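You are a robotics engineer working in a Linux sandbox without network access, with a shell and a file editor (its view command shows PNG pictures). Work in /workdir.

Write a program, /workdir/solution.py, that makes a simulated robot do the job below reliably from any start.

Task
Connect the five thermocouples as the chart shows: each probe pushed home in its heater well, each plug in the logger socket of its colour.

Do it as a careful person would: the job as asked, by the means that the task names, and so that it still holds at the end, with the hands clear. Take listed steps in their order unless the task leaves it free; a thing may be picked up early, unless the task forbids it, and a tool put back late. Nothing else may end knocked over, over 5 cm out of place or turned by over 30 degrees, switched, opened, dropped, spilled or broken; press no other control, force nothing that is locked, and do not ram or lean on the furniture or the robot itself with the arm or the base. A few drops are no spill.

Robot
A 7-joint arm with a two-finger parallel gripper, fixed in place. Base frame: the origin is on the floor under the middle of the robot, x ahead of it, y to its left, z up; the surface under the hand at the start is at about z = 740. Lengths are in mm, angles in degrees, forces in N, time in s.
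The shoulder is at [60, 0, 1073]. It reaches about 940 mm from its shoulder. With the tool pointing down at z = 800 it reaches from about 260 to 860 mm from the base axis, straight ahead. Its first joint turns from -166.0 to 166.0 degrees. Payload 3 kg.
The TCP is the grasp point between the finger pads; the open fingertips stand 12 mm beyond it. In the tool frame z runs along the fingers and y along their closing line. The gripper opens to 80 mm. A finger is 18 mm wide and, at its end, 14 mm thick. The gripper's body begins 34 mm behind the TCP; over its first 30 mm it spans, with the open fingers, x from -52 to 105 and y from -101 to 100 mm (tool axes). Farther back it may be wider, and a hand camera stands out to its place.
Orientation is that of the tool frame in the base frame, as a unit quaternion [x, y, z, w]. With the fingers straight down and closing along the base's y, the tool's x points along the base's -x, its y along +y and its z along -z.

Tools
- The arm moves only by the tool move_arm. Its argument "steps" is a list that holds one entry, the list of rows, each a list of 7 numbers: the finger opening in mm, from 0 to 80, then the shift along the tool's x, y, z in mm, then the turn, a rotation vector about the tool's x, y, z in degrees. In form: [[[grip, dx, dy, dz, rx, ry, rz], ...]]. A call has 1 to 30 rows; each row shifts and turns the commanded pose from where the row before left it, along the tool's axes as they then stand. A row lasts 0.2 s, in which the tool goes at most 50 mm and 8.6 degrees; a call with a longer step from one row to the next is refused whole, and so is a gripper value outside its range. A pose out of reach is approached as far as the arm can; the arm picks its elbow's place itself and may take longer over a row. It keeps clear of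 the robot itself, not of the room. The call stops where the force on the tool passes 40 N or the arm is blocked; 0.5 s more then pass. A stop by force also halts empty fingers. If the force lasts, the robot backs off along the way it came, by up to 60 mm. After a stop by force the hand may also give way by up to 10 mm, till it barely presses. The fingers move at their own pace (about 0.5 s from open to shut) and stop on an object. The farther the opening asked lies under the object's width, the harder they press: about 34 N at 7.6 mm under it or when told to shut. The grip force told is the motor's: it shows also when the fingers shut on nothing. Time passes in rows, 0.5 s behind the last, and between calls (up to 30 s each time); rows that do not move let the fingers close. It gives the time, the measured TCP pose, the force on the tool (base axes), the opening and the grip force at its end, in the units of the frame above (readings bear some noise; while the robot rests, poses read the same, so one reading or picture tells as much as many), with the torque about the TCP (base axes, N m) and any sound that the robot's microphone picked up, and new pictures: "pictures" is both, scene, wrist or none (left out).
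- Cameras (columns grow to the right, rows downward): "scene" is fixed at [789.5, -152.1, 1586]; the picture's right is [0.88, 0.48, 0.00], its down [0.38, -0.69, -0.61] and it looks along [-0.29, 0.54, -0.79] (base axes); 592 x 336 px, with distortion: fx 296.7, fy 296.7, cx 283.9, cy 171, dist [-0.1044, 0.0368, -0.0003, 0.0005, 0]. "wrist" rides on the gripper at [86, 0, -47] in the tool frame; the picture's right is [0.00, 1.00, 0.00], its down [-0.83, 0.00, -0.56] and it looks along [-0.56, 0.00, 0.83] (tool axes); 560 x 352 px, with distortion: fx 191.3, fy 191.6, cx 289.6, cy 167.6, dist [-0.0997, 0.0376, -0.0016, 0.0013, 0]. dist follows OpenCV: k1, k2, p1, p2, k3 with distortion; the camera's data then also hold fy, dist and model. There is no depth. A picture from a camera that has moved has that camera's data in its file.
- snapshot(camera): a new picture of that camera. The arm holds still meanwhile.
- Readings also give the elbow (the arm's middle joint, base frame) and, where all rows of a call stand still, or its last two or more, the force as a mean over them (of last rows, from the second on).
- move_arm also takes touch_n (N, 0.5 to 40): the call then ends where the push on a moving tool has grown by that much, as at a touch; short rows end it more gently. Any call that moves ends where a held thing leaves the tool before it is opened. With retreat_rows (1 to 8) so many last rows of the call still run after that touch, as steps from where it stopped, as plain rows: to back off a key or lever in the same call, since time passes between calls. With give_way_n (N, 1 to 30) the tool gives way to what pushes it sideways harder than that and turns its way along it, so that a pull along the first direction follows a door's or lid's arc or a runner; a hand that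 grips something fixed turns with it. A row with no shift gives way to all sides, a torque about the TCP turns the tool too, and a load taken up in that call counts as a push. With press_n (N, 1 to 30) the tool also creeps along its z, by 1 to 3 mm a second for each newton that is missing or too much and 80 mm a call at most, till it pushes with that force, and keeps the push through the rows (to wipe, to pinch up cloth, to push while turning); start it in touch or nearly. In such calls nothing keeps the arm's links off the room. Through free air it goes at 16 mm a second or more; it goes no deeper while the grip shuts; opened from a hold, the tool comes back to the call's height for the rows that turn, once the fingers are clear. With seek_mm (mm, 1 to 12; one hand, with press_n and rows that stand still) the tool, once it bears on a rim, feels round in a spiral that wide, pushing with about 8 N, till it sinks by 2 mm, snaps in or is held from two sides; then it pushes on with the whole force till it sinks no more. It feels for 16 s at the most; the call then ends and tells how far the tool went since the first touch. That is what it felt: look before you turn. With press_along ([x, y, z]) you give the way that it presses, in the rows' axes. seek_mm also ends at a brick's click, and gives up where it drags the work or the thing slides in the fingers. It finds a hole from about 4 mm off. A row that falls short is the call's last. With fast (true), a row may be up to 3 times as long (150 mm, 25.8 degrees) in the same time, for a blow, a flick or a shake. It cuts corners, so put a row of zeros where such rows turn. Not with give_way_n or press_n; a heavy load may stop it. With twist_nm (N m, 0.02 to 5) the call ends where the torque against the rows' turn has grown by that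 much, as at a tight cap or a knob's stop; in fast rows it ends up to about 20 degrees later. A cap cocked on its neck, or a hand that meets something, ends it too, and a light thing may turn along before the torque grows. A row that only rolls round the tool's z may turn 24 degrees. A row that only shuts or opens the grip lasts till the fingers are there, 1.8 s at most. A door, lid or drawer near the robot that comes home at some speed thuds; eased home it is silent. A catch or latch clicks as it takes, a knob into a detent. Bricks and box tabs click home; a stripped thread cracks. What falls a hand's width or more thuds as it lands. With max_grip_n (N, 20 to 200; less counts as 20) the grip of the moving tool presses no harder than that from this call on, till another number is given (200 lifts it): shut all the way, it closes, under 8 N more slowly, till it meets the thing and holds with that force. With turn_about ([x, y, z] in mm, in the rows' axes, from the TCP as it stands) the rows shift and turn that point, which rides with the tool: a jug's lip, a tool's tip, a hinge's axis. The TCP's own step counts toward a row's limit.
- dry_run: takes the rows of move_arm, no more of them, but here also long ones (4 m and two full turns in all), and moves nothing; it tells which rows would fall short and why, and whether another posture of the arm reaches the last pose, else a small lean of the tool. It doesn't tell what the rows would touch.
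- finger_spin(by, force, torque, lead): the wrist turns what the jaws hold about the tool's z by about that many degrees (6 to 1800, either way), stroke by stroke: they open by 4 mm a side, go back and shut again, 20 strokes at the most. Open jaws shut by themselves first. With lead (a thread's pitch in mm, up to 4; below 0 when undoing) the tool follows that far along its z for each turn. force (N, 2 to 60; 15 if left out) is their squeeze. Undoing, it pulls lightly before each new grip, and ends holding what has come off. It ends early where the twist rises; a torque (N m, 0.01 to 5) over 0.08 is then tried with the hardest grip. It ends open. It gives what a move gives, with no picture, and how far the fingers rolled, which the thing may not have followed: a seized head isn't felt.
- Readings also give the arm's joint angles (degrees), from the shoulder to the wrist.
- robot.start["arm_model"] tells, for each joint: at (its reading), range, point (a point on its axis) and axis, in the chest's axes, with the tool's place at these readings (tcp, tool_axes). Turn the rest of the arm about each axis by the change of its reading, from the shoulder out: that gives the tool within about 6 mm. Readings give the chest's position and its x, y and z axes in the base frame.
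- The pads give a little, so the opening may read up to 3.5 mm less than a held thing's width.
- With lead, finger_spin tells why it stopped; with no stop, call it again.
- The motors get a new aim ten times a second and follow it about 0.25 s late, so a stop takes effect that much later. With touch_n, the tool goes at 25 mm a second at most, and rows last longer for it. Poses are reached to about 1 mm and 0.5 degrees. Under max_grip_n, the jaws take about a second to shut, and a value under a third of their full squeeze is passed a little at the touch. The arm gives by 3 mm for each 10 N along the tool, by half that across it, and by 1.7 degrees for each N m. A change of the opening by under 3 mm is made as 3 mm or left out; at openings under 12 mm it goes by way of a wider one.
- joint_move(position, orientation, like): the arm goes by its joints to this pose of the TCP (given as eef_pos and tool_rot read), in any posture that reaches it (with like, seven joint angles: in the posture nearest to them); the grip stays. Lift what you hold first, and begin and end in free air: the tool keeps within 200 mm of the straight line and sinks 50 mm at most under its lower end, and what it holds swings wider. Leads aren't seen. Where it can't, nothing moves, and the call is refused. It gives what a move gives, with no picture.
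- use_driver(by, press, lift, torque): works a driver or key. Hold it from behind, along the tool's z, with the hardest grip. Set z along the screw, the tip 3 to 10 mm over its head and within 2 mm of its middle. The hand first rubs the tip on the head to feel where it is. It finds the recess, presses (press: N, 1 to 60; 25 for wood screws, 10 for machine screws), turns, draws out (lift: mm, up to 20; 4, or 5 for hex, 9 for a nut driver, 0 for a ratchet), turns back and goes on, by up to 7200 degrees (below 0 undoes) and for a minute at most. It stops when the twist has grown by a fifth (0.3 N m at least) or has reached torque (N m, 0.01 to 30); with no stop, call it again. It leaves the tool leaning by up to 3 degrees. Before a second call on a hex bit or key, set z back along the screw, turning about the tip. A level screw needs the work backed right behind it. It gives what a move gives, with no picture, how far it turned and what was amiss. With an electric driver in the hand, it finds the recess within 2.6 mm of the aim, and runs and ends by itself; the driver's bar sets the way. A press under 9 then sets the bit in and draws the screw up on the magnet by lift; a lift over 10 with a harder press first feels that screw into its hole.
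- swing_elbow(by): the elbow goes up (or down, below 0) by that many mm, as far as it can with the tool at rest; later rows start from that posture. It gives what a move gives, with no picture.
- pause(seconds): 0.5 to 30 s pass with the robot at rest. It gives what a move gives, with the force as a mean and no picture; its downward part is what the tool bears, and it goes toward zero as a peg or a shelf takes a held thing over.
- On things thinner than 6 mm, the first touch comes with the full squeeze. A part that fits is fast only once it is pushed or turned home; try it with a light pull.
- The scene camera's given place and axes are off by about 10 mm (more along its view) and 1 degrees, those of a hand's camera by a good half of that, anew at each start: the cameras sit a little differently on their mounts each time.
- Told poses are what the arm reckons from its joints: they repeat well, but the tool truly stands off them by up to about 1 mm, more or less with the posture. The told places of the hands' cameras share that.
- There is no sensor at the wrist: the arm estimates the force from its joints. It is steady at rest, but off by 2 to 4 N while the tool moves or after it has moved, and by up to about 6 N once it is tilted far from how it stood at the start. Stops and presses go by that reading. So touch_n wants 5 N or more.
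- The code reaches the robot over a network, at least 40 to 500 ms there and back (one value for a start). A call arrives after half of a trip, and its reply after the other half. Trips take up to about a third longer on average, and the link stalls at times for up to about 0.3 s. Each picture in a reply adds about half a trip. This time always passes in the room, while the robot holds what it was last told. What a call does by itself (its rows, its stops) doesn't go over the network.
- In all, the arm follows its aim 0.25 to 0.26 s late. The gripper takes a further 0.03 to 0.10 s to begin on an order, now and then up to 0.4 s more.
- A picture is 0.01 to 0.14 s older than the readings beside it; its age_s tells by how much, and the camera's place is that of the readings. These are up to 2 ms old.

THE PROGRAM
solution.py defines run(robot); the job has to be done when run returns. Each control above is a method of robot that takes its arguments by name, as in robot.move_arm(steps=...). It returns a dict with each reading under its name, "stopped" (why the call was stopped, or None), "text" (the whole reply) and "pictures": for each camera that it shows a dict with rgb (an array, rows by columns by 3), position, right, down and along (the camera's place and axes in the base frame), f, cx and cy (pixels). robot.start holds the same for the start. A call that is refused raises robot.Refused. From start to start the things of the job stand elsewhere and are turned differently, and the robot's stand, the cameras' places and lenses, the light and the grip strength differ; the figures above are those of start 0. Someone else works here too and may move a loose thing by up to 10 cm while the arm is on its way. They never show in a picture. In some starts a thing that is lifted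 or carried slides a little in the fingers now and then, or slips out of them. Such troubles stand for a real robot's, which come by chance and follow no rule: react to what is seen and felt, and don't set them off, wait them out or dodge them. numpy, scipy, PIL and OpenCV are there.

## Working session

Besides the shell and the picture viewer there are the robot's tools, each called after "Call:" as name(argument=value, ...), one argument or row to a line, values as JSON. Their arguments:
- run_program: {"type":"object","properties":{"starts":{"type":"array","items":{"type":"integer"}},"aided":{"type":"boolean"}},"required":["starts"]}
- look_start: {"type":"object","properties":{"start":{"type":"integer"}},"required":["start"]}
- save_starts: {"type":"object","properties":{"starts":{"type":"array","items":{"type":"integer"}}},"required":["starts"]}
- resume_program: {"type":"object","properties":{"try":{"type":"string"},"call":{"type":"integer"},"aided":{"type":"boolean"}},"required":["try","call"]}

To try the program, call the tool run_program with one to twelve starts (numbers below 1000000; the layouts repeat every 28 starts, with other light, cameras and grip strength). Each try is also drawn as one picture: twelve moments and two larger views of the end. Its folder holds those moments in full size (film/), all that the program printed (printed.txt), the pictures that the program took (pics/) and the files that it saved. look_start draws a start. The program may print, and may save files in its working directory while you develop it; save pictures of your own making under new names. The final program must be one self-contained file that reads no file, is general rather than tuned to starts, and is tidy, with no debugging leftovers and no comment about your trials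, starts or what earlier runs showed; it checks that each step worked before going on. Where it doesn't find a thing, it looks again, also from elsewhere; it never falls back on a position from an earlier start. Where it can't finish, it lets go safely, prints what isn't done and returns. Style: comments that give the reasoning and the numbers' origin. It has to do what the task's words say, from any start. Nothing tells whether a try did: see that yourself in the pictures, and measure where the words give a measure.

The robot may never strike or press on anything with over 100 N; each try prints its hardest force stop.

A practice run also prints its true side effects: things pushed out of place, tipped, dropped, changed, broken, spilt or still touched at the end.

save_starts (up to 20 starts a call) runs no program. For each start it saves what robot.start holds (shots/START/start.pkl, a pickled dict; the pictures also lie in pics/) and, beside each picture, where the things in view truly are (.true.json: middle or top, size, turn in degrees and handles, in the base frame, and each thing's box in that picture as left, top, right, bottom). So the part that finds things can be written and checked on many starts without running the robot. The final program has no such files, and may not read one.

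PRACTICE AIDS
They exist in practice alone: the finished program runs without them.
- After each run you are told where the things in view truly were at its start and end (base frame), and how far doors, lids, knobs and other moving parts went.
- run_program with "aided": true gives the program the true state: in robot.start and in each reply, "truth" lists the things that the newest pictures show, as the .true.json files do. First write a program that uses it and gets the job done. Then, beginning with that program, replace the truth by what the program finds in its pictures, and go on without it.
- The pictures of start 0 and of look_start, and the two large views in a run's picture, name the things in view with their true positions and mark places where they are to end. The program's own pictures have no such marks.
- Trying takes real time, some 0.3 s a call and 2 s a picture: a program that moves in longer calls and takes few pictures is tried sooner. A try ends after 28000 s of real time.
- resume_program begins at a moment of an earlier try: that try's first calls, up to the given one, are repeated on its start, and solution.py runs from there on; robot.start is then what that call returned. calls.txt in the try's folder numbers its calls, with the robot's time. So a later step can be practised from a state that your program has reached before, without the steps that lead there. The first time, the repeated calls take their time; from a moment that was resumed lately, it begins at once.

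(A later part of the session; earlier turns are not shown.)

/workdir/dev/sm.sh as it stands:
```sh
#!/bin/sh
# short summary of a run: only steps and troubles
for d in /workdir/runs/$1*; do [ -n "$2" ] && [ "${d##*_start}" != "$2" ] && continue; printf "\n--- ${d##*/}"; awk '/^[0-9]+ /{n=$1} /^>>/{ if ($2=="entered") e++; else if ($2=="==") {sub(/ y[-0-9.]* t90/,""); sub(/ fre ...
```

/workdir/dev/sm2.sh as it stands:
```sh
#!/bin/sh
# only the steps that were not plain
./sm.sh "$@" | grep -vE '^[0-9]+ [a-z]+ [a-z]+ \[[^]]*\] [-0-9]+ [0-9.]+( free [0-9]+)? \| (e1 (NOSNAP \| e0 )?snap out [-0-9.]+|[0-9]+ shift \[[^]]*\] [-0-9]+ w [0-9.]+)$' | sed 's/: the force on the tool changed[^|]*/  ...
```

```bash
cd /workdir/dev && cp -r ../src src_r022 && W=200 ./sm2.sh 022 | grep -v park | grep -vE '\| e1 snap \| e0 snap out [-0-9.]+$'
```

```text
--- 022_start11
238 blue probe [0 339 7] 69 0.9 | e1 snap out -0.2 | 255 well orange yellow 1 [-22 -9 28]
322 orange probe [-77 160 7] 15 0.9 | e1 snap out -0.2 | 342 well purple orange 366 [-16 -0 29] | e0 snap out 5 | e0 snap out 0.2
405 black probe [-90 283 7] 62 0.88 | e1 NOSNAP | e0 snap out 2.2 | e0 snap out -1 | 439 All five thermocouples are connected.
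--- 022_start14
96 orange plug [111 288 6] -11 0.9 | e9 snap | e0 snap out 0.5
174 yellow plug [-19 -300 6] 11 0.9 | e2 NOSNAP | e0 NOSNAP | e7 snap | e0 snap out 0.0
243 blue probe [93 324 7] 50 0.92 | e1 snap out -0.2 | 263 well orange yellow 68 [-19 -9 30] | e0 snap out -0.5
355 black probe [105 263 7] 50 0.87 | e1 snap out 0 | 378 All five thermocouples are connected.
--- 022_start17
146 yellow plug [-12 -272 7] -37 0.89 free 154 | e3 NOSNAP | e0 snap out 0.0
210 blue probe [135 315 7] 48 0.92 | e4 snap out 0.2 | 240 well orange yellow 3 [-23 -9 30]
243 orange probe [43 254 7] 55 0.92 y10 t89 | e1 snap out 3 | e0 snap out -0.5
328 black probe [-57 197 7] -4 0.87 | e1 snap out -0.2 | 350 All five thermocouples are connected.
--- 022_start20
76 purple plug [67 -178 6] 15 0.87 T[-3 0 -1] | 81 shift [60 -280 6] 0 w 34.0
111 orange plug [143 207 6] -5 0.9 T[-3 0 -1] | 116 shift [-40 200 6] -15 w 34.0
246 orange probe [-78 236 7] 75 0.92 | e1 NOSNAP | e0 NOSNAP out 3.8 | e0 snap out 1.8
294 purple probe [80 -258 7] -3 0.91 T[-3 1 0] | e1 snap out 0.8
314 black probe [-121 318 7] 39 0.83 | e1 NOSNAP | e0 snap out 3.5 | e0 snap out 9 | e0 snap out 9 | e0 snap out -0.2 out 0.5 out 0 out -0.5 out 0 out 0.5 out 2.2 | e0 NOSNAP | e0 NOSNAP out 0.2 out 0
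--- 022_start21
21 black plug [17 204 6] 21 0.82 | 26 shift [-80 120 6] -15 w 34 | 31 black plug: stopped in row 7: the held thing left the tool; the commanded pos
159 blue plug [54 384 6] 12 0.85 | e3 snap | e0 snap out 1.0
219 yellow probe [-60 -259 7] -86 0.9 | 226 yellow probe: stopped in row 4: the held thing left the tool; the commanded p
231 blue probe [12 360 7] 63 0.88 | e1 snap out 2.2 | e0 snap out 0.2
276 orange probe [-100 260 7] 76 0.9 | e2 snap out 0.2
398 yellow probe [-80 -259 7] -92 0.89 | e1 snap out 0.5 | 419 All five thermocouples are connected.
--- 022_start22
189 blue probe [-2 344 7] 61 0.87 | e1 snap out -0.5 | 206 well orange yellow 47 [-18 -9 32]
209 orange probe [36 253 7] 59 0.89 | e1 snap out 3.2 | e0 snap out -0.5
278 black probe [-152 300 7] 58 0.87 | e1 NOSNAP | e0 snap out 2.5 | e0 snap out -0.8 | 310 All five thermocouples are connected.
--- 022_start23
76 purple plug [-78 -158 7] 21 0.88 | 81 purple plug: the fingers are 34 mm apart
198 yellow probe [-59 -180 7] -7 0.91 | e1 snap out 0.2 | 215 well blue yellow 122 [-22 8 30] | e0 snap out 0.0
232 blue probe [73 328 7] 53 0.91 | e1 snap out 2.5 | 251 blue probe: the fingers did not get all the way down
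321 black probe [-123 220 7] -8 0.87 | e1 snap out -0.2 out 2.8 | e0 NOSNAP | e0 NOSNAP out 3.5 | e0 NOSNAP | e0 NOSNAP out -0.2 | 365 All five thermocouples are connected.
--- 022_start9
263 orange probe [-77 161 7] 19 0.89 | e1 snap out -1 | 283 well purple orange 308 [-19 -2 31] | e0 snap out 8.8 | e0 snap out 0.0
328 black probe [-75 254 7] 52 0.86 | e1 NOSNAP | e0 snap out 3.2 | e0 snap out -0.8 out -1 | 360 All five thermocouples are connected.
```

```bash
cd /workdir; wc -l src/*.py; cat dev/build.sh dev/dbg.py; cat src/60_job.py
```

```text
   143 src/00_head.py
   109 src/10_camera.py
   113 src/20_arm.py
   270 src/30_bench.py
    92 src/35_room.py
   354 src/40_leads.py
   351 src/50_plan.py
   526 src/60_job.py
  1958 total
#!/bin/sh
cd /workdir && cat src/*.py $@ dev/dbg.py > solution.py && python3 -m py_compile solution.py && rm -rf __pycache__


# ---- development wrapper: records every call
import pickle as _pk, time as _tm, traceback as _tb
class _Rec:
    def __init__(s, robot):
        s._r = robot; s.start = robot.start; s.Refused = robot.Refused; s.log = [('start', {}, robot.start)]; s.t0 = _tm.time()
    def __getattr__(s, name):
        f = getattr(s._r, name)
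        def call(**kw):
            t = _tm.time(); rep = f(**kw); s.log.append((name, kw, rep)); n = len(s.log) - 1
            o = {k: v for k, v in kw.items() if k != 'steps' and v != 'none'}
            if name == 'dry_run': s.lines.append('%d dry %s' % (n, rep['text'][:150]))
            elif 'eef_pos' in rep:
                s.lines.append('%d %s n=%d %s t=%.1f real=%.0f p=%s F=%s w=%.1f q=%s %s %s' % (n, name, len(kw.get('steps', [[]])[0]), o, rep['clock'], _tm.time() - s.t0, rep['eef_pos'], rep['wrist_force'], rep['gripper_width'], [int(q) for q in rep['joint angles']], rep.get('heard') or '', (rep['stopped'] or '')[:70]))
            return rep
        return call
    lines = []
_print = print
def print(*a):
    _Rec.lines.append('>> ' + ' '.join(str(x) for x in a))
debug = print
PICTURES = "both"
def truly(arm, part, held=False):
    """offset of the true part from this one, in its axes"""
    T = [t for t in (arm.reply.get('truth') or []) if part.shape.name in t['name']]
    if not T: return ''
    if held: part = Part(part.colour, part.shape, arm.pose @ part.pose)
    mid = part.pose.at((part.shape.nose - RELIEF) / 2, 0, 0)
    t = min(T, key=lambda t: np.linalg.norm(t['centre'] - mid))
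    return 'T%s y%s t%s' % (((t['centre'] - mid) @ part.pose.R).round().astype(int), t.get('yaw'), t.get('tilt'))
_run = run
def run(robot):
    rec = _Rec(robot)
    try:
        _run(rec)
    except Exception:
        _Rec.lines.append(_tb.format_exc()); _print('CRASH', _tb.format_exc()[-300:])
    finally:
        for _, _, rep in rec.log:
            for p in (rep.get('pictures') or {}).values():
                if 'rgb' in p: p['png'] = cv2.imencode('.png', p.pop('rgb'))[1]
        _pk.dump(rec.log, open('log.pkl', 'wb'))
        open('trace.txt', 'w').write('\n'.join(_Rec.lines) + '\n')
        _print((['']+[l for l in _Rec.lines if l.startswith('>>')])[-1][:200], 'real %.0f' % (_tm.time() - rec.t0))
# ---------------------------------------------------------------- the job

MAX_STEPS, MAX_ROUNDS = 6, 3
MAX_OUT = {PLUG: 1.25, PROBE: 2.0}     # twice the error of measuring how far a part stands out
SNAG_FORCE = 14.0          # well over the 6 N by which the reading drifts
# How a nose may be off: (in the plane between the pads, across it, the pitch
# that a plug then has). A hole takes it from about 1.2 mm and 5 degrees off.
# A plug either has pivoted about its middle, or it lay propped on its pins.
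TOUCHES = ([(0, 0, 0), (-2, 0, -6), (2, 0, 4), (-4, 0, -11), (4, 0, 7), (-4.5, 0, -19), (-6, 0, -12), (6, 0, 11)]
           + [(swung, sideways, 2 * swung) for swung in (-1, 1) for sideways in (1.7, -1.7)]
           + [(-8, 0, -15), (8, 0, 15), (-10, 0, -18), (10, 0, 18)])


class Snag(Trouble):
    """The lead is caught or hemmed in; the others have to go first."""


class Job:
    def __init__(self, arm):
        self.arm = arm
        self.bench = Bench(arm)
        self.room = Room(self.bench)
        self.held = None       # the Part in the fingers, posed in the tool frame
        self.taken = None      # the Grasp that picked it up
        self.failed = []       # Grasps that caught nothing, or the wrong thing
        self.unsure = set()    # parts that are in their seats, but maybe not home
        self.swings = {}       # for each seated part, the turns left to reseat it with

    # -- getting about

    def go(self, *path, **options):
        stopped = self.arm.move(*path, **options)
        if stopped:
            raise (Snag if "touch_n" in options else Trouble)("the hand was " + str(stopped))

    def route(self, goal):
        return self.room.route(self.arm.here, goal, max(self.arm.opening, self.arm.grip), self.held)

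    def arrive(self, path, **options):
        """Follows a path, takes a picture and checks that the hand got there."""
        self.go(*path, settle=2, pictures=PICTURES, **options)
        miss = path[-1][0].inverse() @ self.arm.pose
        if np.linalg.norm(miss.p) > 8 or np.linalg.norm(turn_vector(miss.R)) > 4:
            raise Trouble("the arm fell short")

    # -- looking

    def sight(self):
        return Sight(self.arm.view(), self.bench)

    def views(self, eyes):
        """The scene from these camera places, of which the first is high up."""
        arm, sights = self.arm, []
        arm.grip = 80.0
        for eye in eyes:
            pose = camera_pose(eye, azimuth_of(self.bench.logger.x))
            outward = unit((pose.p - SHOULDER) * [1, 1, 0])
            distance = (pose.p - SHOULDER) @ outward
            stop = upright_stop(pose.p + outward * max(330 - distance, 0), winding(pose))
            self.go(*self.route(stop), settle=2, pictures="wrist")
            if not sights and max(abs(arm.joints[[2, 4]])) > 35:
                arm.repose(*stop)
                arm.look()
            sights.append(self.sight())
        return Scene(sights, self.bench)

    def over_heater(self):
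        return self.views([self.bench.logger.at(0, v, 270) for v in (-60, 60)])

    def survey(self, centre):
        """Three views of a place, none from straight above it, where the
        ceiling light glares on the plugs. Notes the loose parts they show."""
        logger = self.bench.logger
        side = self.room.side(centre)
        scene = self.views([centre * [1, 1, 0] + logger.R @ [-back, side * out, TABLE_Z + height]
                            for back, out, height in ((190, 0, 310), (90, 70, 250), (110, -50, 250))])
        for key in itertools.product(COLOURS, (PLUG, PROBE)):
            if key not in self.room.seated:
                part, known = scene.find(*key), self.room.loose.get(key)
                if known is not None and np.linalg.norm(known.pose.p - centre) < 200:
                    del self.room.loose[key]
                # A poor match does not oust what was seen somewhere else.
                if (part is not None and np.linalg.norm(part.pose.p - centre) < 330
                        and (part.match > 0.65 or key not in self.room.loose)):
                    part.free = scene.free_length(part)
                    self.room.loose[key] = part
        return scene

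    def locate(self, colour, shape):
        """Looks where the part was last seen, then all round the logger."""
        key, logger = (colour, shape), self.bench.logger
        places = [logger.at(u, v, 0) for u, v in ((0, 0), (60, 280), (60, -280), (150, 440), (150, -440))]
        for _ in range(8):
            known = self.room.loose.get(key)
            if known is None and not places:
                break
            centre = known.pose.p if known else places.pop(0)
            scene = self.survey(centre)
            part = self.room.loose.get(key)
            if part is not None and np.linalg.norm(part.pose.p - centre) < 130:
                return part, scene
        raise Trouble("it is nowhere to be seen")

    # -- taking and leaving

    def untried(self, grasps):
        """The first few grasps that have not failed before."""
        return itertools.islice((g for g in grasps if not any(map(g.resembles, self.failed))), 10)

    def can_reach(self, grasp, part=None, put=None):
        """Whether the arm really gets to a grasp, and with the part to its
        seat or to the Grasp that puts it down."""
        room, lifted = self.room, grasp.raised(HOVER)
        try:
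            path = self.route(lifted) + [grasp.pose, lifted]
            if put is not None:
                path += room.route(lifted, put.raised(HOVER), grasp.width, as_held(part, grasp.pose)) + [put.pose]
            elif part is not None:
                held = as_held(part, grasp.pose)
                path += room.delivery(lifted, held) + [room.seat(*part.key).pose @ held.pose.inverse()]
        except Trouble:
            return False
        return self.arm.can_follow(*path)

    def hover(self, grasp):
        arm, pose = self.arm, grasp.pose
        path = self.route(grasp.raised(HOVER))
        # Fingers that point away from the robot bend the wrist back to its
        # limit, unless the forearm is rolled over first.
        away = wrap(azimuth_of(pose.z) - azimuth_of(pose.p - SHOULDER))
        if angle_between(pose.z, -UP) > 40 and abs(away) < 45 and np.linalg.norm(pose.p - SHOULDER) < 830:
            high, heading = grasp.raised(TABLE_Z + 230 - pose.p[2])
            if arm.repose(high, heading, 135 if heading < azimuth_of(pose.p - SHOULDER) else -135):
                path = [grasp.raised(HOVER)]
        arm.grip = grasp.opening
        self.arrive(path)

    def lower(self, pose, feel=False):
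        """Down to a pose, the last of the way gently; False if something is in
        the way. To feel for the table it aims 5 mm lower: the arm gives 3 mm
        before it senses 10 N."""
        stopped = self.arm.move(pose.shifted(UP * 18), step=5, touch_n=12)
        if not stopped:
            stopped = self.arm.move(pose.shifted(-UP * 5 * feel), step=2.5, touch_n=9)
        down = self.arm.pose.p[2] < pose.p[2] + 4.5
        if stopped:
            self.arm.move(self.arm.pose.shifted(UP * 0.6))
        return down

    def take(self, part, grasp):
        """Picks a part up and lifts it."""
        arm = self.arm
        self.failed.append(grasp)
        self.hover(grasp)
        # It may have been moved since the survey, so it is measured afresh.
        now = fit_part([self.sight()], part, (6, 6, 0.3, 0.01, 10 if part.tilt > 1 else 0.3, 10), (9, 6, 3, 2))
        shift = now.pose.p - part.pose.p
        skew = wrap(azimuth_of(now.pose.x) - azimuth_of(part.pose.x))
        debug("hover", round(now.match, 2), shift.round(1), round(skew, 1))
        pose = upright(now.pose.p * [1, 1, 0], skew) @ grasp.pose.shifted(-part.pose.p * [1, 1, 0])
        if (now.match < 0.4 or np.linalg.norm(shift) > 6 or abs(skew) > 12
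                or not self.room.fits(pose, grasp.opening, self.room.fixed, 1, -1)):
            raise Trouble("it is not where it was seen")
        self.close(grasp.moved(pose), now)
        self.go(arm.pose.shifted(UP * HOVER), step=12, settle=2, pictures=PICTURES)
        self.check_grip()
        self.failed.pop()
        debug("held", truly(arm, self.held, True))

    def close(self, grasp, part):
        """From above a grasp, down and onto the part."""
        if not self.lower(grasp.pose):
            raise Trouble("the fingers did not get all the way down")
        self.arm.set_grip(0, pictures=PICTURES)
        self.taken = grasp.moved(self.arm.pose)
        self.check_grip()
        self.held = as_held(part, self.arm.pose)

    def check_grip(self):
        # The pads give by up to 3.5 mm.
        if not -4 < self.arm.opening - self.taken.width < 1.5:
            raise Trouble(f"the fingers are {self.arm.opening:.1f} mm apart")

    def put_down(self, grasp):
        self.arrive(self.route(grasp.raised(30)), step=20, touch_n=SNAG_FORCE)
        self.lower(grasp.pose)
        self.let_go(grasp.opening)

    def let_go(self, opening):
        self.held = None
        self.arm.set_grip(opening)
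        self.arm.move(self.arm.pose.shifted(-self.arm.pose.z * HOVER), step=12, settle=2, pictures=PICTURES)

    def recover(self):
        """Empties the hand, if possible where it took its load, and raises it."""
        arm = self.arm
        if self.held is not None and arm.opening > 1:
            heading, lean = heading_and_lean(self.taken.pose.R)
            try:
                # The very same pose may need a posture that the arm has left since.
                for swing, share in itertools.product((0, 30, -30, 60), (1, 0.6)):
                    axes = turn(UP * swing) @ turn(share * lean) @ tool_axes(heading)
                    back = self.taken.moved(Pose(self.taken.pose.p + UP, axes))
                    if (self.room.fits(back.pose, back.opening, self.room.fixed, 1, -1)
                            and arm.can_follow(*self.route(back.raised(30)), back.pose)):
                        return self.put_down(back)
            except Trouble as trouble:
                print("while laying it back:", trouble)
            below = [arm.pose.shifted(-UP * drop) for drop in span(0, max(arm.pose.p[2] - TABLE_Z - 16, 5), 5)]
            arm.move(*itertools.takewhile(lambda pose: self.room.fits(pose, arm.opening, self.room.solids(self.held)),
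                                          below), touch_n=9)
        self.let_go(min(arm.opening + 12, 80) if arm.grip == 0 else arm.grip)

    # -- making a part handy

    def shift(self, part, scene, grasps):
        """Lays a part down where it is handy; False if it cannot be taken."""
        grasps = list(itertools.islice(filter(self.can_reach, self.untried(grasps)), 4))
        solids = self.room.solids(part)
        levelling = turn(unit(np.cross(UP, part.pose.x)) * (90 - angle_between(part.pose.x, UP)))
        for laid, change in itertools.islice(self.room.resting_places(part, scene), 25 if grasps else 0):
            for grasp in grasps:
                # The part squares up to the fingers, so their skew counts as turned already.
                skew = wrap(4 * (winding(grasp.pose) - azimuth_of(part.pose.x))) / 4
                middle = laid.pose.p * [1, 1, 0] + UP * (part.pose.p[2] - underside(part) + TABLE_Z + 1)
                put = grasp.moved(Pose(middle, turn(UP * (change - skew)) @ levelling) @ grasp.pose.shifted(-part.pose.p))
                if (self.room.allows(put, solids) and abs(winding(put.pose) - winding(grasp.pose)) < 185
                        and self.can_reach(grasp, part, put)):
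                    debug("shift", self.bench.logger.to_local(laid.pose.p).round(), change, "w", grasp.width)
                    self.take(part, grasp)
                    self.put_down(put)
                    self.room.loose[part.key] = laid
                    return True
        return False

    def tow(self, part, scene):
        """Draws a part out by its cable; False if that cannot be done."""
        plans = (plan for plan in self.room.tows(part, scene) if not any(map(plan[0].resembles, self.failed)))
        for grasp, pull, laid in itertools.islice(plans, 6):
            if self.can_reach(grasp):
                self.failed.append(grasp)
                debug("tow", self.bench.logger.to_local(grasp.pose.p).round(), (pull @ self.bench.logger.R).round())
                self.hover(grasp)
< truncated lines 301-309 >
...            return True
        return False

    # -- seating

    def depth(self, seat):
        """How far the held part still is from home."""
        return float((seat.pose.p - (self.arm.pose @ self.held.pose).p) @ seat.pose.x)

    def entries(self, seat, home):
        """Gets the nose into its hole, and yields the pose to push on to.

        A part pivots easily between the pads, so its nose may be off in the
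        plane between them, and rubbing it about would only pivot it more.
        It is set down lightly at one place after another instead."""
        arm, way, nose = self.arm, seat.pose.x, seat.shape.nose
        tip = seat.pose.at(seat.shape.half[0] + nose, 0, 0)
        for swung, sideways, pitch in TOUCHES:
            offset = swung * np.cross(home.y, way) + sideways * home.y
            spin = turn(home.y * pitch * (seat.shape is PLUG))
            aim = Pose(tip + offset + spin @ (home.p - tip), spin @ home.R)
            if swung and not self.room.fits(aim, arm.opening, self.room.fixed, 2, 0):
                continue
            arm.move(aim.shifted(-way * (nose + 5)), step=5, swing=4, touch_n=9)
            arm.move(aim.shifted(-way * (nose + 3)), aim.shifted(-way * 0.4 * nose), step=1.5, touch_n=8)
            if seat.shape is PROBE and swung and self.depth(seat) < nose - 4:
                # There is no room to lean the hand more; coming back over the well sets a probe straight.
                aim = home.shifted(0.25 * offset)
                arm.move(aim.shifted(-way * self.depth(seat)), aim.shifted(-way * 0.4 * nose), step=1.2, touch_n=10)
            self.check_grip()
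            debug("entered", swung, sideways, round(nose - self.depth(seat), 1), (arm.force @ seat.pose.R).round(1))
            if self.depth(seat) < 0.7 * nose:
                yield aim
            self.go(arm.pose.shifted(-way * max(nose + 4 - self.depth(seat), 3)), step=4)

    def push(self, home, seat):
        """Pushes the held part on till it snaps home and lets go; False if it jams."""
        arm, stops = self.arm, []
        # Push fits take up to 25 N, and the reading may be 6 N off; the arm gives up to 21 mm for that.
        # A plug may snap in a millimetre short, so it always gets the second push.
        for force in (22, 33):
            if not stops or "snap" not in arm.heard or seat.shape is PLUG:
                arm.move(home.shifted(seat.pose.x * 24), step=1.5, touch_n=force, pictures=PICTURES)
                stops.append(self.depth(seat))
                debug("pushed", round(self.depth(seat), 1), (self.arm.force @ seat.pose.R).round(1), "snap" * ("snap" in arm.heard))
        if "snap" not in arm.heard and stops[-1] > 5:
            return False
        self.unsure.discard(seat.key)
        # A cable under its handle stops a probe 3.5 mm short.
        if "snap" not in arm.heard or (seat.shape is PROBE and 2.6 < stops[0] < 5.5):
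            self.unsure.add(seat.key)
        self.room.note_seated(seat)
        self.let_go(2 * seat.shape.half[1] + 9)
        return True

    def insert(self, seat):
        home = seat.pose @ self.held.pose.inverse()
        before = home.shifted(-seat.pose.x * (seat.shape.nose + 14))
        self.go(before, step=10, touch_n=SNAG_FORCE, pictures=PICTURES)
        self.arm.heard.discard("snap")
        if not any(self.push(aim, seat) for aim in itertools.islice(self.entries(seat, home), 3)):
            self.arm.move(self.arm.pose.shifted(-seat.pose.x * seat.shape.nose), before, step=4)
            raise Trouble("it does not go in")

    def seat(self, part, grasp):
        seat = self.room.seat(*part.key)
        self.room.origins[part.key] = part.pose.p
        self.take(part, grasp)
        self.arrive(self.room.delivery(self.arm.here, self.held), step=20, touch_n=SNAG_FORCE)
        debug("held", truly(self.arm, self.held, True))
        self.insert(seat)
        # A probe's cable curls round behind it, away from the side that it came from.
        self.swings[seat.key] = [self.room.side(part.pose.p) * swing for swing in (100, 100, -100, -100)]
        self.settle(seat)

    def standing_out(self, seat):
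        """How far a part stands out of its seat, seen from where the hand is
        after letting it go; None if it is not there."""
        if seat.shape is PLUG:
            pose = Pose(seat.pose.p + UP * (HOVER + 8), tool_axes(azimuth_of(seat.pose.x)))
        else:
            axes = tool_axes(azimuth_of(self.bench.heater.x), PROBE_LEAN)
            pose = Pose(seat.pose.p - (HOVER + 15) * axes[:, 2], axes)
        for aside in (0, 25, -25):
            stop = pose.shifted(aside * pose.y + abs(aside) * UP)
            if np.linalg.norm(self.arm.pose.p - stop.p) > 22:
                self.arrive(self.route((stop, winding(stop))))
            sight = self.sight()
            out = sight.probe_out(seat) if seat.shape is PROBE else Scene([sight], self.bench).plug_out(seat)
            debug("out", out and round(out, 1), truly(self.arm, seat))
            if out is not None:
                return out
        return None

    def reseat(self, seat, swing):
        """Draws a part back and pushes it home again. A probe is turned
        meanwhile, which swings its cable aside."""
        arm, plug = self.arm, seat.shape is PLUG
        heading = azimuth_of((self.bench.logger if plug else self.bench.heater).x)
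        # So high on a handle, the palm clears the cables of the other probes.
        grasp = Grasp(Pose(seat.pose.p + UP * (7 if plug else 18), tool_axes(heading)),
                      2 * seat.shape.half[1] + 11, 2 * seat.shape.half[1])
        self.hover(grasp)
        self.close(grasp, seat)
        # The arm gives up to 8 mm before the push fit does.
        if plug:
            heard = set(arm.heard)
            self.go(arm.pose.shifted(-seat.pose.x * 20), step=2)
            arm.heard = heard
            return self.insert(seat)
        # Drawn out much farther, a probe wedges in its well.
        home, lifted = arm.pose, arm.pose.shifted(UP * 9)
        arm.move(lifted, (Pose(lifted.p, tool_axes(heading + swing)), heading + swing),
                 step=2, swing=6, twist_nm=1.0, settle=2, pictures=PICTURES)
        if self.push(Pose(home.p, arm.pose.R), seat):
            self.unsure.discard(seat.key)      # it was not out far enough to snap again
        else:
            self.let_go(grasp.opening)

    def settle(self, seat):
        """Makes sure that a part is home: it also snaps in on top of a cable,
        and then stands out by 3 mm."""
        swings = self.swings.setdefault(seat.key, [100, -100])
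        while True:
            out = self.standing_out(seat)
            if out is None:
                del self.room.seated[seat.key]
                self.unsure.discard(seat.key)
                raise Trouble("it is not in its seat")
            if out < MAX_OUT[seat.shape] and seat.key not in self.unsure:
                return
            self.unsure.add(seat.key)
            if not swings:
                return
            self.reseat(seat, swings.pop(0))

    # -- the order of work

    def take_stock(self):
        """The colours in the order of plugging: on each side from the logger
        outward, so that each cable is laid on top of those before it."""
        logger, outward = self.bench.logger, dict.fromkeys(COLOURS, 999.0)
        for side in (-1, 1):
            self.survey(logger.at(60, side * 280, 0))
        for (colour, shape), part in self.room.loose.items():
            if shape is PLUG:
                # Both the plug and the stretch of cable behind it count; to the left is above 0.
                leg = logger.to_local(part.pose.p - np.outer(span(0, CABLE_LENGTH / 2, 10), part.pose.x))
                distances = np.linalg.norm(leg - [-90, 0, 0], axis=1)
                outward[colour] = np.copysign(distances[0] + distances.min(), leg[0, 1]) / 2
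        debug("outward", {k: round(v) for k, v in outward.items()})

        def urgency(colour):
            # Between the sides: a cable to an outer well passes the inner ones, so its probe should come later.
            beyond = sum(other / outward[colour] > 1 for other in outward.values())
            return beyond, abs(self.bench.well_of[colour] - 2)

        return sorted(COLOURS, key=urgency, reverse=True)

    def advance(self, key, steps):
        """One step with a part: seats it, or else makes it handy."""
        part, scene = self.locate(*key)
        debug("==", part.colour, part.shape.name, self.bench.logger.to_local(part.pose.p).round(), round(wrap(azimuth_of(part.pose.x) - azimuth_of(self.bench.logger.x))), round(part.match, 2), "free", part.free, truly(self.arm, part))
        seat = self.room.seat(*key)
        if np.linalg.norm(part.pose.p - seat.pose.p) < 10:      # a cable only hid it
            return self.room.note_seated(seat)
        # A tilt is seen only roughly, so at first such a part is laid flat.
        if (not part.covered and part.tilt < 7 + 5 * steps
                and (part.shape is PROBE or scene.imprint(part) > MIN_IMPRINT)):
            # If two moves have not freed it, a kink keeps its own cable near; the grip tells whether that is caught.
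            for grasp in self.untried(self.room.grasps(working_grasps, part, scene if steps < 2 else None)):
                if self.can_reach(grasp, part):
                    return self.seat(part, grasp)
        if not ((not part.covered and self.shift(part, scene, self.room.grasps(moving_grasps, part, scene)))
                or self.tow(part, scene) or self.shift(part, scene, self.room.grasps(moving_grasps, part))):
            raise Snag("there is no way to take it")

    def make_way(self, key):
        """Parks a probe that a later cable would sweep into the logger's corner."""
        known = self.room.loose.get(key)
        # Its own plug may have dragged it by some 150 mm since it was seen.
        if known is not None and self.room.swept().query(known.pose.p)[0] < 150:
            part, scene = self.locate(*key)
            gap = self.room.swept().query(part.pose.to_world([[0, 0, 0], [55, 0, 0]]))[0].min()
            debug("==", part.colour, "park", self.bench.logger.to_local(part.pose.p).round(), round(wrap(azimuth_of(part.pose.x) - azimuth_of(self.bench.logger.x))), round(part.match, 2), "free", part.free, "gap", round(gap))
            # Carried over a lead that lies on its cable, it would get linked with it.
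            if gap < SWEEP_GAP / 2 and not PROBE.nose + PROBE.half[0] < part.free < FREE_ENOUGH:
                self.shift(part, scene, self.room.grasps(moving_grasps, part, scene))

    def clear_well(self, key):
        """The loop of a seated probe may have fallen across this well, where the
        handle would pin it down. Turning that probe swings the loop aside."""
        heater, foot = self.bench.heater, self.room.seat(*key).pose.at(PROBE.half[0], 0, 0)
        # What the handle and, on its way in from the front, the tip pass through.
        space = foot + np.concatenate([slab((-10 - max(z - 10, 0), 10), (-9, 9), z, 1.5) for z in span(2, 36, 2)]) @ heater.R.T
        for other in [seat for seat in self.room.seated.values() if seat.shape is PROBE]:
            while abs(heater.y @ (other.pose.p - foot)) < 1.5 * WELL_PITCH and self.swings.get(other.key):
                inside = self.over_heater().looks(other.colour, space) > 0.33
                debug("well", key[0], other.colour, inside.sum(), inside.any() and ((space[inside] - foot) @ heater.R).mean(0).round())
                if inside.sum() < 60:      # some 20 mm of cable; less only grazes the space
                    break
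                self.reseat(other, self.swings[other.key].pop(0))
                self.settle(other)

    def attempt(self, key, action, *arguments):
        """Returns what went wrong, or None."""
        try:
            action(*arguments)
        except Trouble as trouble:
            print(f"{key[0]} {key[1].name}: {trouble}")
            self.recover()
            return trouble
        return None

    def connect(self, key):
        for steps in range(MAX_STEPS):
            if key in self.room.seated or (steps > 1 and key not in self.room.loose):
                return
            if isinstance(self.attempt(key, self.advance, key, steps), Snag):
                return self.room.snagged.add(key)

    def inspect(self):
        """Looks everything over from above, as later work may have pulled on
        a lead; returns the seated parts that need a closer look."""
        logger = self.bench.logger
        front = self.views([logger.at(*eye) for eye in ((-130, 0, 310), (-110, 60, 230), (-110, -60, 230))])
        back = self.over_heater()
        amiss, popped = [], "pop" in self.arm.heard      # the sound of a push fit coming out
        self.arm.heard.clear()
        for key, seat in self.room.seated.items():
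            outs = [front.plug_out(seat)] if seat.shape is PLUG else [s.probe_out(seat) for s in back.sights]
            debug("inspect", key[0], key[1].name, outs)
            if popped or key in self.unsure or not any(out is not None and out < MAX_OUT[seat.shape] for out in outs):
                amiss.append(seat)
        return amiss

    def undone(self):
        return [key for key in itertools.product(COLOURS, (PLUG, PROBE))
                if key not in self.room.seated or key in self.unsure]

    def work(self):
        """All plugs go first, as a connected lead hangs across the sockets
        beside its own. The probes go in reverse, so no two cables get linked."""
        order = self.take_stock()
        for _ in range(MAX_ROUNDS):
            self.failed.clear()
            # What fails at first may work once the other leads have gone, hence twice.
            for colour in 2 * order:
                if colour in self.room.unplugged():
                    self.connect((colour, PLUG))
                    if colour not in self.room.unplugged():
                        self.attempt((colour, PROBE), self.make_way, (colour, PROBE))
            for colour in 2 * [colour for colour, shape in reversed(self.room.seated) if shape is PLUG]:
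                if (colour, PROBE) not in self.room.seated:
                    self.attempt((colour, PROBE), self.clear_well, (colour, PROBE))
                    self.connect((colour, PROBE))
            for seat in self.inspect():
                self.attempt(seat.key, self.settle, seat)
            if not self.undone():
                break
        self.views([self.bench.logger.at(-150, 0, 330)])


def run(robot):
    try:
        job = Job(Arm(robot))
    except Trouble as trouble:
        return print("Nothing is connected:", trouble)
    try:
        job.work()
    except Trouble as trouble:
        print("Giving up:", trouble)
        job.recover()
    undone = [f"{colour} {shape.name}" for colour, shape in job.undone()]
    print("Not home: " + ", ".join(undone) if undone else "All five thermocouples are connected.")
```

```bash
cd /workdir; ls; ls tries 2>/dev/null | tail -5; cat dev/sm2.sh dev/tr.sh dev/t32.py; sed -n 248,268p src/60_job.py
```

```text
dev
pics
runs
shots
solution.py
src
start0
v
#!/bin/sh
# only the steps that were not plain
./sm.sh "$@" | grep -vE '^[0-9]+ [a-z]+ [a-z]+ \[[^]]*\] [-0-9]+ [0-9.]+( free [0-9]+)? \| (e1 (NOSNAP \| e0 )?snap out [-0-9.]+|[0-9]+ shift \[[^]]*\] [-0-9]+ w [0-9.]+)$' | sed 's/: the force on the tool changed[^|]*/ /g; s/the hand was //g' | cut -c1-${W:-230}
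#!/bin/sh
# tr.sh RUN_DIR_PREFIX [from to] : prints only notes and stops, or a range of calls
f=$(ls -d /workdir/runs/$1*)/trace.txt
if [ -z "$2" ]; then awk '/^[0-9]+ /{n=$1} /^>>/{print n, substr($0,4,170)} /stopped|Error|Trouble/{ if ($0 !~ /changed by/ && $0 !~ /^>>/) print substr($0,1,230)}' $f
else awk -v a=$2 -v b=$3 '/^[0-9]+ /{n=$1} n>=a && n<=b' $f | sed "s/move_arm //; s/'pictures': //; s/ real=[0-9]*//" | cut -c1-200; fi
from off import *
# every probe reseat: tool offset from the grasp (heater axes), force, opening, true lift and tilt
for d in sorted(glob.glob('/workdir/runs/%s_start*'%sys.argv[1])):
    if 'twist_nm' not in open(d+'/trace.txt').read(): continue
    run,st=int(d.split('/')[-1][:3]),int(d.split('start')[1]); L,b=bench_of(run,st); R=b.heater.R
    for i,(n,kw,rep) in enumerate(L):
        if 'twist_nm' in kw:
            p0=np.array(L[i-2][2]['eef_pos']); s=f'{run}:{st}:{i}'
            for j in range(i-2,i+3):
                r=L[j][2]
                if 'eef_pos' not in r or r['gripper_width']>20: break
                T=[t for t in r.get('truth') or [] if 'probe' in t['name']] if r.get('pictures') else []
                t=min(T,key=lambda t:np.linalg.norm(t['centre']-p0+UP*30)) if T else None
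                s+=' | %s F%s w%.1f %s%s'%(((r['eef_pos']-p0)@R).round(1).tolist() if j>i-2 else '',(r['wrist_force']@R).round().astype(int).tolist(),r['gripper_width'],r.get('heard') or '',' T%d/%d'%(t['centre'][2]-837,t['tilt']) if t else '')
            print(s.replace(', ',','))
                start = self.arm.pose.shifted(UP * TOW_HEIGHT)
                self.room.loose[part.key] = laid
                self.arm.move(start, start.shifted(pull), step=5, touch_n=12)
                self.let_go(grasp.opening)
                return True
        return False

    # -- seating

    def depth(self, seat):
        """How far the held part still is from home."""
        return float((seat.pose.p - (self.arm.pose @ self.held.pose).p) @ seat.pose.x)

    def entries(self, seat, home):
        """Gets the nose into its hole, and yields the pose to push on to.

        A part pivots easily between the pads, so its nose may be off in the
        plane between them, and rubbing it about would only pivot it more.
        It is set down lightly at one place after another instead."""
        arm, way, nose = self.arm, seat.pose.x, seat.shape.nose
        tip = seat.pose.at(seat.shape.half[0] + nose, 0, 0)
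```

```bash
cd /workdir/dev; ls ../runs | tail -8; ./tr.sh 022_start11 328 356; echo; ./tr.sh 022_start9 270 296
```

```text
022_start11
022_start14
022_start17
022_start20
022_start21
022_start22
022_start23
022_start9
328 n=1 {'both'} t=981.1 p=[265.6, 462.9, 756.6] F=[2.3, -0.9, 0.6] w=12.9 q=[37, 32, 24, 134, -163, 31, -24]  
329 n=7 {'both'} t=983.7 p=[265.4, 463.2, 810.9] F=[3.1, -1.3, -0.2] w=12.9 q=[36, 23, 26, 136, -160, 24, -24]  
>> held T[0 0 0] y-30.0 t90
330 n=20 {'touch_n': 14.0} t=994.0 p=[410.3, 463.3, 910.9] F=[-0.4, -0.6, -0.3] w=12.9 q=[4, 27, 50, 119, -28, 46, -74]  
331 n=20 {'touch_n': 14.0} t=999.4 p=[490.9, 463.1, 910.8] F=[3.3, -1.3, -1.0] w=12.9 q=[60, 24, -22, 127, -46, -14, 47]  
332 n=3 {'both', 'touch_n': 14.0} t=1000.9 p=[490.0, 463.3, 910.7] F=[2.8, -1.5, -1.3] w=12.9 q=[79, 31, -41, 130, -37, -27, 47]  
>> held T[0 0 0] y148.0 t1
333 n=5 {'both', 'touch_n': 14.0} t=1004.2 p=[524.9, 498.1, 905.0] F=[2.0, -1.5, -0.6] w=12.9 q=[69, 35, -32, 119, -41, -22, 50]  
334 n=2 {'touch_n': 9} t=1005.8 p=[524.8, 498.4, 896.0] F=[1.8, -1.1, 0.5] w=12.9 q=[69, 36, -32, 118, -40, -22, 50]  
335 n=19 {'touch_n': 8} t=1010.4 p=[525.4, 497.9, 869.8] F=[2.0, 0.1, 1.8] w=12.9 q=[71, 41, -33, 117, -37, -26, 49]  
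>> entered 0 0 21.0 [-1.8 -1.3  1.5]
336 n=26 {'both', 'touch_n': 22} t=1015.7 p=[525.9, 498.0, 850.1] F=[0.4, -0.8, 1.6] w=12.9 q=[71, 44, -33, 117, -34, -28, 47] snap stopped in row 22: the force on the tool changed by as much as was a
>> pushed -4.7 [-1.6 -0.8 -0.3] snap
337 n=1 {} t=1017.2 p=[526.0, 498.0, 850.2] F=[1.2, -0.3, 0.6] w=22.9 q=[71, 44, -33, 117, -34, -28, 47]  
338 n=7 {'both'} t=1019.6 p=[497.9, 470.0, 888.3] F=[3.1, -0.9, -0.1] w=22.9 q=[76, 35, -38, 127, -33, -28, 44]  
>> out -0.2 T[ 0 -1 -1] y148.0 t0
339 n=11 {'wrist'} t=1023.5 p=[539.9, 427.6, 963.1] F=[1.1, 0.5, -0.6] w=79.9 q=[10, 27, 35, 103, -18, 55, 8]  
340 joint_move n=0 {'position': [539.1755445478574, 427.5305876202785, 962.9857639291175], 'orientation': [-0.3834320697085908, 0.9235690812922369, 0.0, 0.0], 'like': [41.7400195500967, 15.0, 0.0, 120
341 n=2 {'wrist'} t=1027.1 p=[538.9, 427.5, 962.9] F=[0.6, -0.1, 0.1] w=79.9 q=[43, 22, -1, 104, 0, 53, -3]  
342 n=6 {'wrist'} t=1029.5 p=[453.8, 512.4, 963.2] F=[-0.2, -0.2, 1.5] w=79.9 q=[50, 23, 1, 103, 0, 53, 7]  
>> well purple orange 366 [-16.  -0.  29.]
343 n=5 {'both'} t=1031.7 p=[532.6, 505.0, 923.9] F=[0.7, -0.2, 0.1] w=24.4 q=[46, 33, 0, 92, 0, 53, 1]  
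344 n=8 {'touch_n': 12} t=1034.4 p=[531.2, 505.1, 886.9] F=[0.3, -0.2, 0.2] w=24.4 q=[46, 36, 1, 93, 0, 50, 2]  
345 n=8 {'touch_n': 9} t=1036.9 p=[531.6, 503.9, 869.0] F=[-0.5, 0.4, 1.2] w=24.4 q=[46, 38, 1, 93, 0, 48, 2]  
346 n=1 {'both'} t=1038.2 p=[531.6, 504.3, 869.2] F=[0.7, 1.5, 1.4] w=14.4 q=[46, 38, 0, 93, -1, 48, 2]  
347 n=27 {'both', 'twist_nm': 1.0} t=1044.7 p=[527.8, 506.4, 875.2] F=[-4.9, 4.1, -2.8] w=14.4 q=[31, 39, 19, 92, -14, 50, -89]  
348 n=21 {'both', 'touch_n': 22} t=1047.9 p=[528.1, 506.5, 875.1] F=[-2.1, -1.8, 4.3] w=14.4 q=[31, 39, 19, 92, -15, 50, -89]  stopped in row 10: the force on the tool changed by as much as was ask
>> pushed 5.9 [-4.3  0.2 -2.8] snap
349 n=1 {} t=1050.3 p=[528.6, 506.2, 875.1] F=[-0.1, -0.5, 0.5] w=22.6 q=[31, 39, 19, 92, -15, 51, -89]  
350 n=7 {'both'} t=1052.5 p=[528.9, 506.3, 929.9] F=[0.0, -0.7, 0.2] w=22.6 q=[29, 35, 20, 91, -13, 55, -90]  
351 n=24 {'both'} t=1058.5 p=[497.0, 469.8, 899.6] F=[2.6, -1.3, 0.2] w=22.6 q=[59, 28, -14, 131, -8, -25, 13]  
>> out 5.0 T[-5 -1  0] y-56.0 t0
352 n=11 {'both'} t=1062.0 p=[532.4, 505.2, 923.9] F=[1.0, -1.0, 0.5] w=25.5 q=[39, 34, 8, 92, -6, 54, 5]  
353 n=8 {'touch_n': 12} t=1064.8 p=[531.8, 505.1, 887.5] F=[0.4, 0.0, 0.0] w=25.5 q=[39, 37, 8, 93, -6, 50, 5]  
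354 n=8 {'touch_n': 9} t=1067.2 p=[532.0, 504.4, 869.2] F=[0.3, -0.7, 0.7] w=25.5 q=[39, 38, 8, 93, -7, 48, 5]  
355 n=1 {'both'} t=1068.5 p=[532.0, 504.2, 869.1] F=[0.6, -1.3, -0.4] w=14.1 q=[39, 38, 8, 93, -7, 48, 5]  
356 n=27 {'both', 'twist_nm': 1.0} t=1075.1 p=[532.2, 504.0, 879.9] F=[1.1, -1.8, -0.1] w=14.1 q=[25, 40, 25, 92, -20, 51, -86]  

270 n=7 {'both'} t=752.1 p=[335.7, 390.3, 811.5] F=[-1.0, -2.1, -1.0] w=12.6 q=[145, -66, -113, 146, -152, 42, -89]  
>> held T[ 2  0 -1] y-35.0 t90
271 n=20 {'touch_n': 14.0} t=760.7 p=[480.8, 391.5, 910.6] F=[-0.5, 0.1, -1.1] w=12.6 q=[159, -40, -112, 118, -46, 54, -70]  
272 n=20 {'touch_n': 14.0} t=765.7 p=[562.3, 391.5, 911.1] F=[-1.4, -1.6, -1.4] w=12.6 q=[151, -49, -116, 119, -104, 21, 62]  
273 n=3 {'both', 'touch_n': 14.0} t=766.9 p=[562.5, 391.5, 911.6] F=[-2.8, -2.0, -1.1] w=12.6 q=[149, -51, -115, 119, -120, 20, 75]  
>> held T[2 0 0] y166.0 t1
274 n=5 {'both', 'touch_n': 14.0} t=769.6 p=[596.4, 426.5, 904.3] F=[-1.3, -1.3, -2.4] w=12.6 q=[155, -59, -116, 110, -116, 24, 68]  
275 n=2 {'touch_n': 9} t=770.7 p=[597.3, 427.0, 896.2] F=[-1.8, -1.4, -2.1] w=12.6 q=[154, -63, -114, 110, -118, 26, 66]  
276 n=19 {'touch_n': 8} t=775.1 p=[596.8, 426.7, 870.7] F=[-0.6, -0.5, 2.3] w=12.6 q=[155, -66, -115, 109, -122, 26, 67]  
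>> entered 0 0 20.1 [-2.3  0.1 -0.8]
277 n=27 {'both', 'touch_n': 22} t=779.5 p=[596.9, 426.6, 856.2] F=[-0.7, -0.1, 0.1] w=12.6 q=[155, -68, -116, 108, -124, 26, 67] snap stopped in row 19: the force on the tool changed by as much as wa
>> pushed 1.4 [-0.1  0.4 -0.6] snap
278 n=1 {} t=780.6 p=[596.0, 426.9, 855.2] F=[-1.9, -1.4, -0.9] w=22.8 q=[155, -68, -116, 108, -124, 27, 68]  
279 n=7 {'both'} t=782.6 p=[568.9, 398.8, 894.6] F=[-1.7, -1.9, -1.0] w=22.8 q=[148, -60, -112, 118, -122, 27, 70]  
>> out -1.0 T[0 1 0] y166.0 t0
280 n=11 {'wrist'} t=785.6 p=[610.0, 355.8, 962.9] F=[-0.7, -0.2, -0.3] w=79.4 q=[156, -55, -105, 97, -55, 73, 18]  
281 joint_move n=0 {'position': [610.0608923795684, 355.6039103859004, 962.9681758643128], 'orientation': [-0.3838182793487622, 0.9234086465036785, 0.0, 0.0], 'like': [32.88190008575909, 15.0, 0.0, 12
282 n=2 {'wrist'} t=791.1 p=[610.1, 356.0, 962.6] F=[-0.3, 0.3, -0.7] w=79.4 q=[32, 24, 0, 100, 0, 54, -12]  
283 n=6 {'wrist'} t=793.1 p=[525.1, 439.7, 963.7] F=[-0.8, 0.2, -0.7] w=79.4 q=[39, 22, 3, 104, -1, 53, 0]  
>> well purple orange 308 [-19.  -2.  31.]
284 n=5 {'both'} t=794.9 p=[603.3, 433.2, 923.2] F=[-0.6, -0.1, 0.2] w=24.8 q=[36, 34, 2, 91, -1, 54, -5]  
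285 n=8 {'touch_n': 12} t=797.2 p=[603.3, 433.3, 886.8] F=[-0.6, 0.3, -0.6] w=24.8 q=[36, 37, 2, 91, -2, 50, -5]  
286 n=8 {'touch_n': 9} t=799.4 p=[603.3, 433.7, 868.8] F=[-1.1, 0.1, -0.6] w=24.8 q=[36, 39, 2, 91, -2, 49, -5]  
287 n=1 {'both'} t=800.4 p=[603.3, 433.6, 869.0] F=[-0.4, -0.6, -0.8] w=13.6 q=[36, 39, 2, 91, -2, 49, -5]  
288 n=27 {'both', 'twist_nm': 1.0} t=806.5 p=[596.5, 437.9, 877.9] F=[-15.2, 3.2, 0.9] w=12.9 q=[20, 40, 21, 91, -17, 51, -96]  
289 n=23 {'both', 'touch_n': 22} t=808.9 p=[597.8, 437.0, 877.5] F=[-2.9, -4.1, -0.5] w=14.3 q=[21, 40, 21, 91, -18, 52, -96]  stopped in row 9: the force on the tool changed by as much as was aske
>> pushed 8.5 [ 0.5 -0.8 -5. ] snap
290 n=1 {} t=810.9 p=[597.7, 436.5, 877.5] F=[0.1, -0.5, 0.4] w=23.4 q=[21, 40, 21, 90, -18, 53, -96]  
291 n=7 {'both'} t=812.9 p=[598.2, 438.8, 932.3] F=[-0.3, -0.2, -1.2] w=23.4 q=[20, 36, 23, 89, -16, 58, -97]  
292 n=24 {'both'} t=818.4 p=[569.0, 397.9, 900.1] F=[-2.5, -1.4, -1.0] w=23.4 q=[20, 29, 17, 130, -2, -23, -10]  
>> out 8.8 T[-8  1  0] y-27.0 t0
293 n=11 {'both'} t=821.5 p=[602.5, 433.3, 923.0] F=[-0.9, -0.1, -0.6] w=23.4 q=[33, 34, 6, 91, -4, 54, -3]  
294 n=8 {'touch_n': 12} t=823.9 p=[603.6, 433.6, 887.3] F=[-0.5, 0.1, -0.1] w=23.4 q=[32, 37, 6, 91, -5, 50, -4]  
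295 n=8 {'touch_n': 9} t=826.1 p=[603.3, 432.2, 870.7] F=[-1.8, 0.0, 3.4] w=23.4 q=[33, 39, 6, 92, -5, 49, -3]  
296 n=1 {'both'} t=827.1 p=[603.7, 432.7, 870.4] F=[-3.1, -0.9, 4.2] w=14.0 q=[33, 39, 6, 91, -5, 49, -3]  
```

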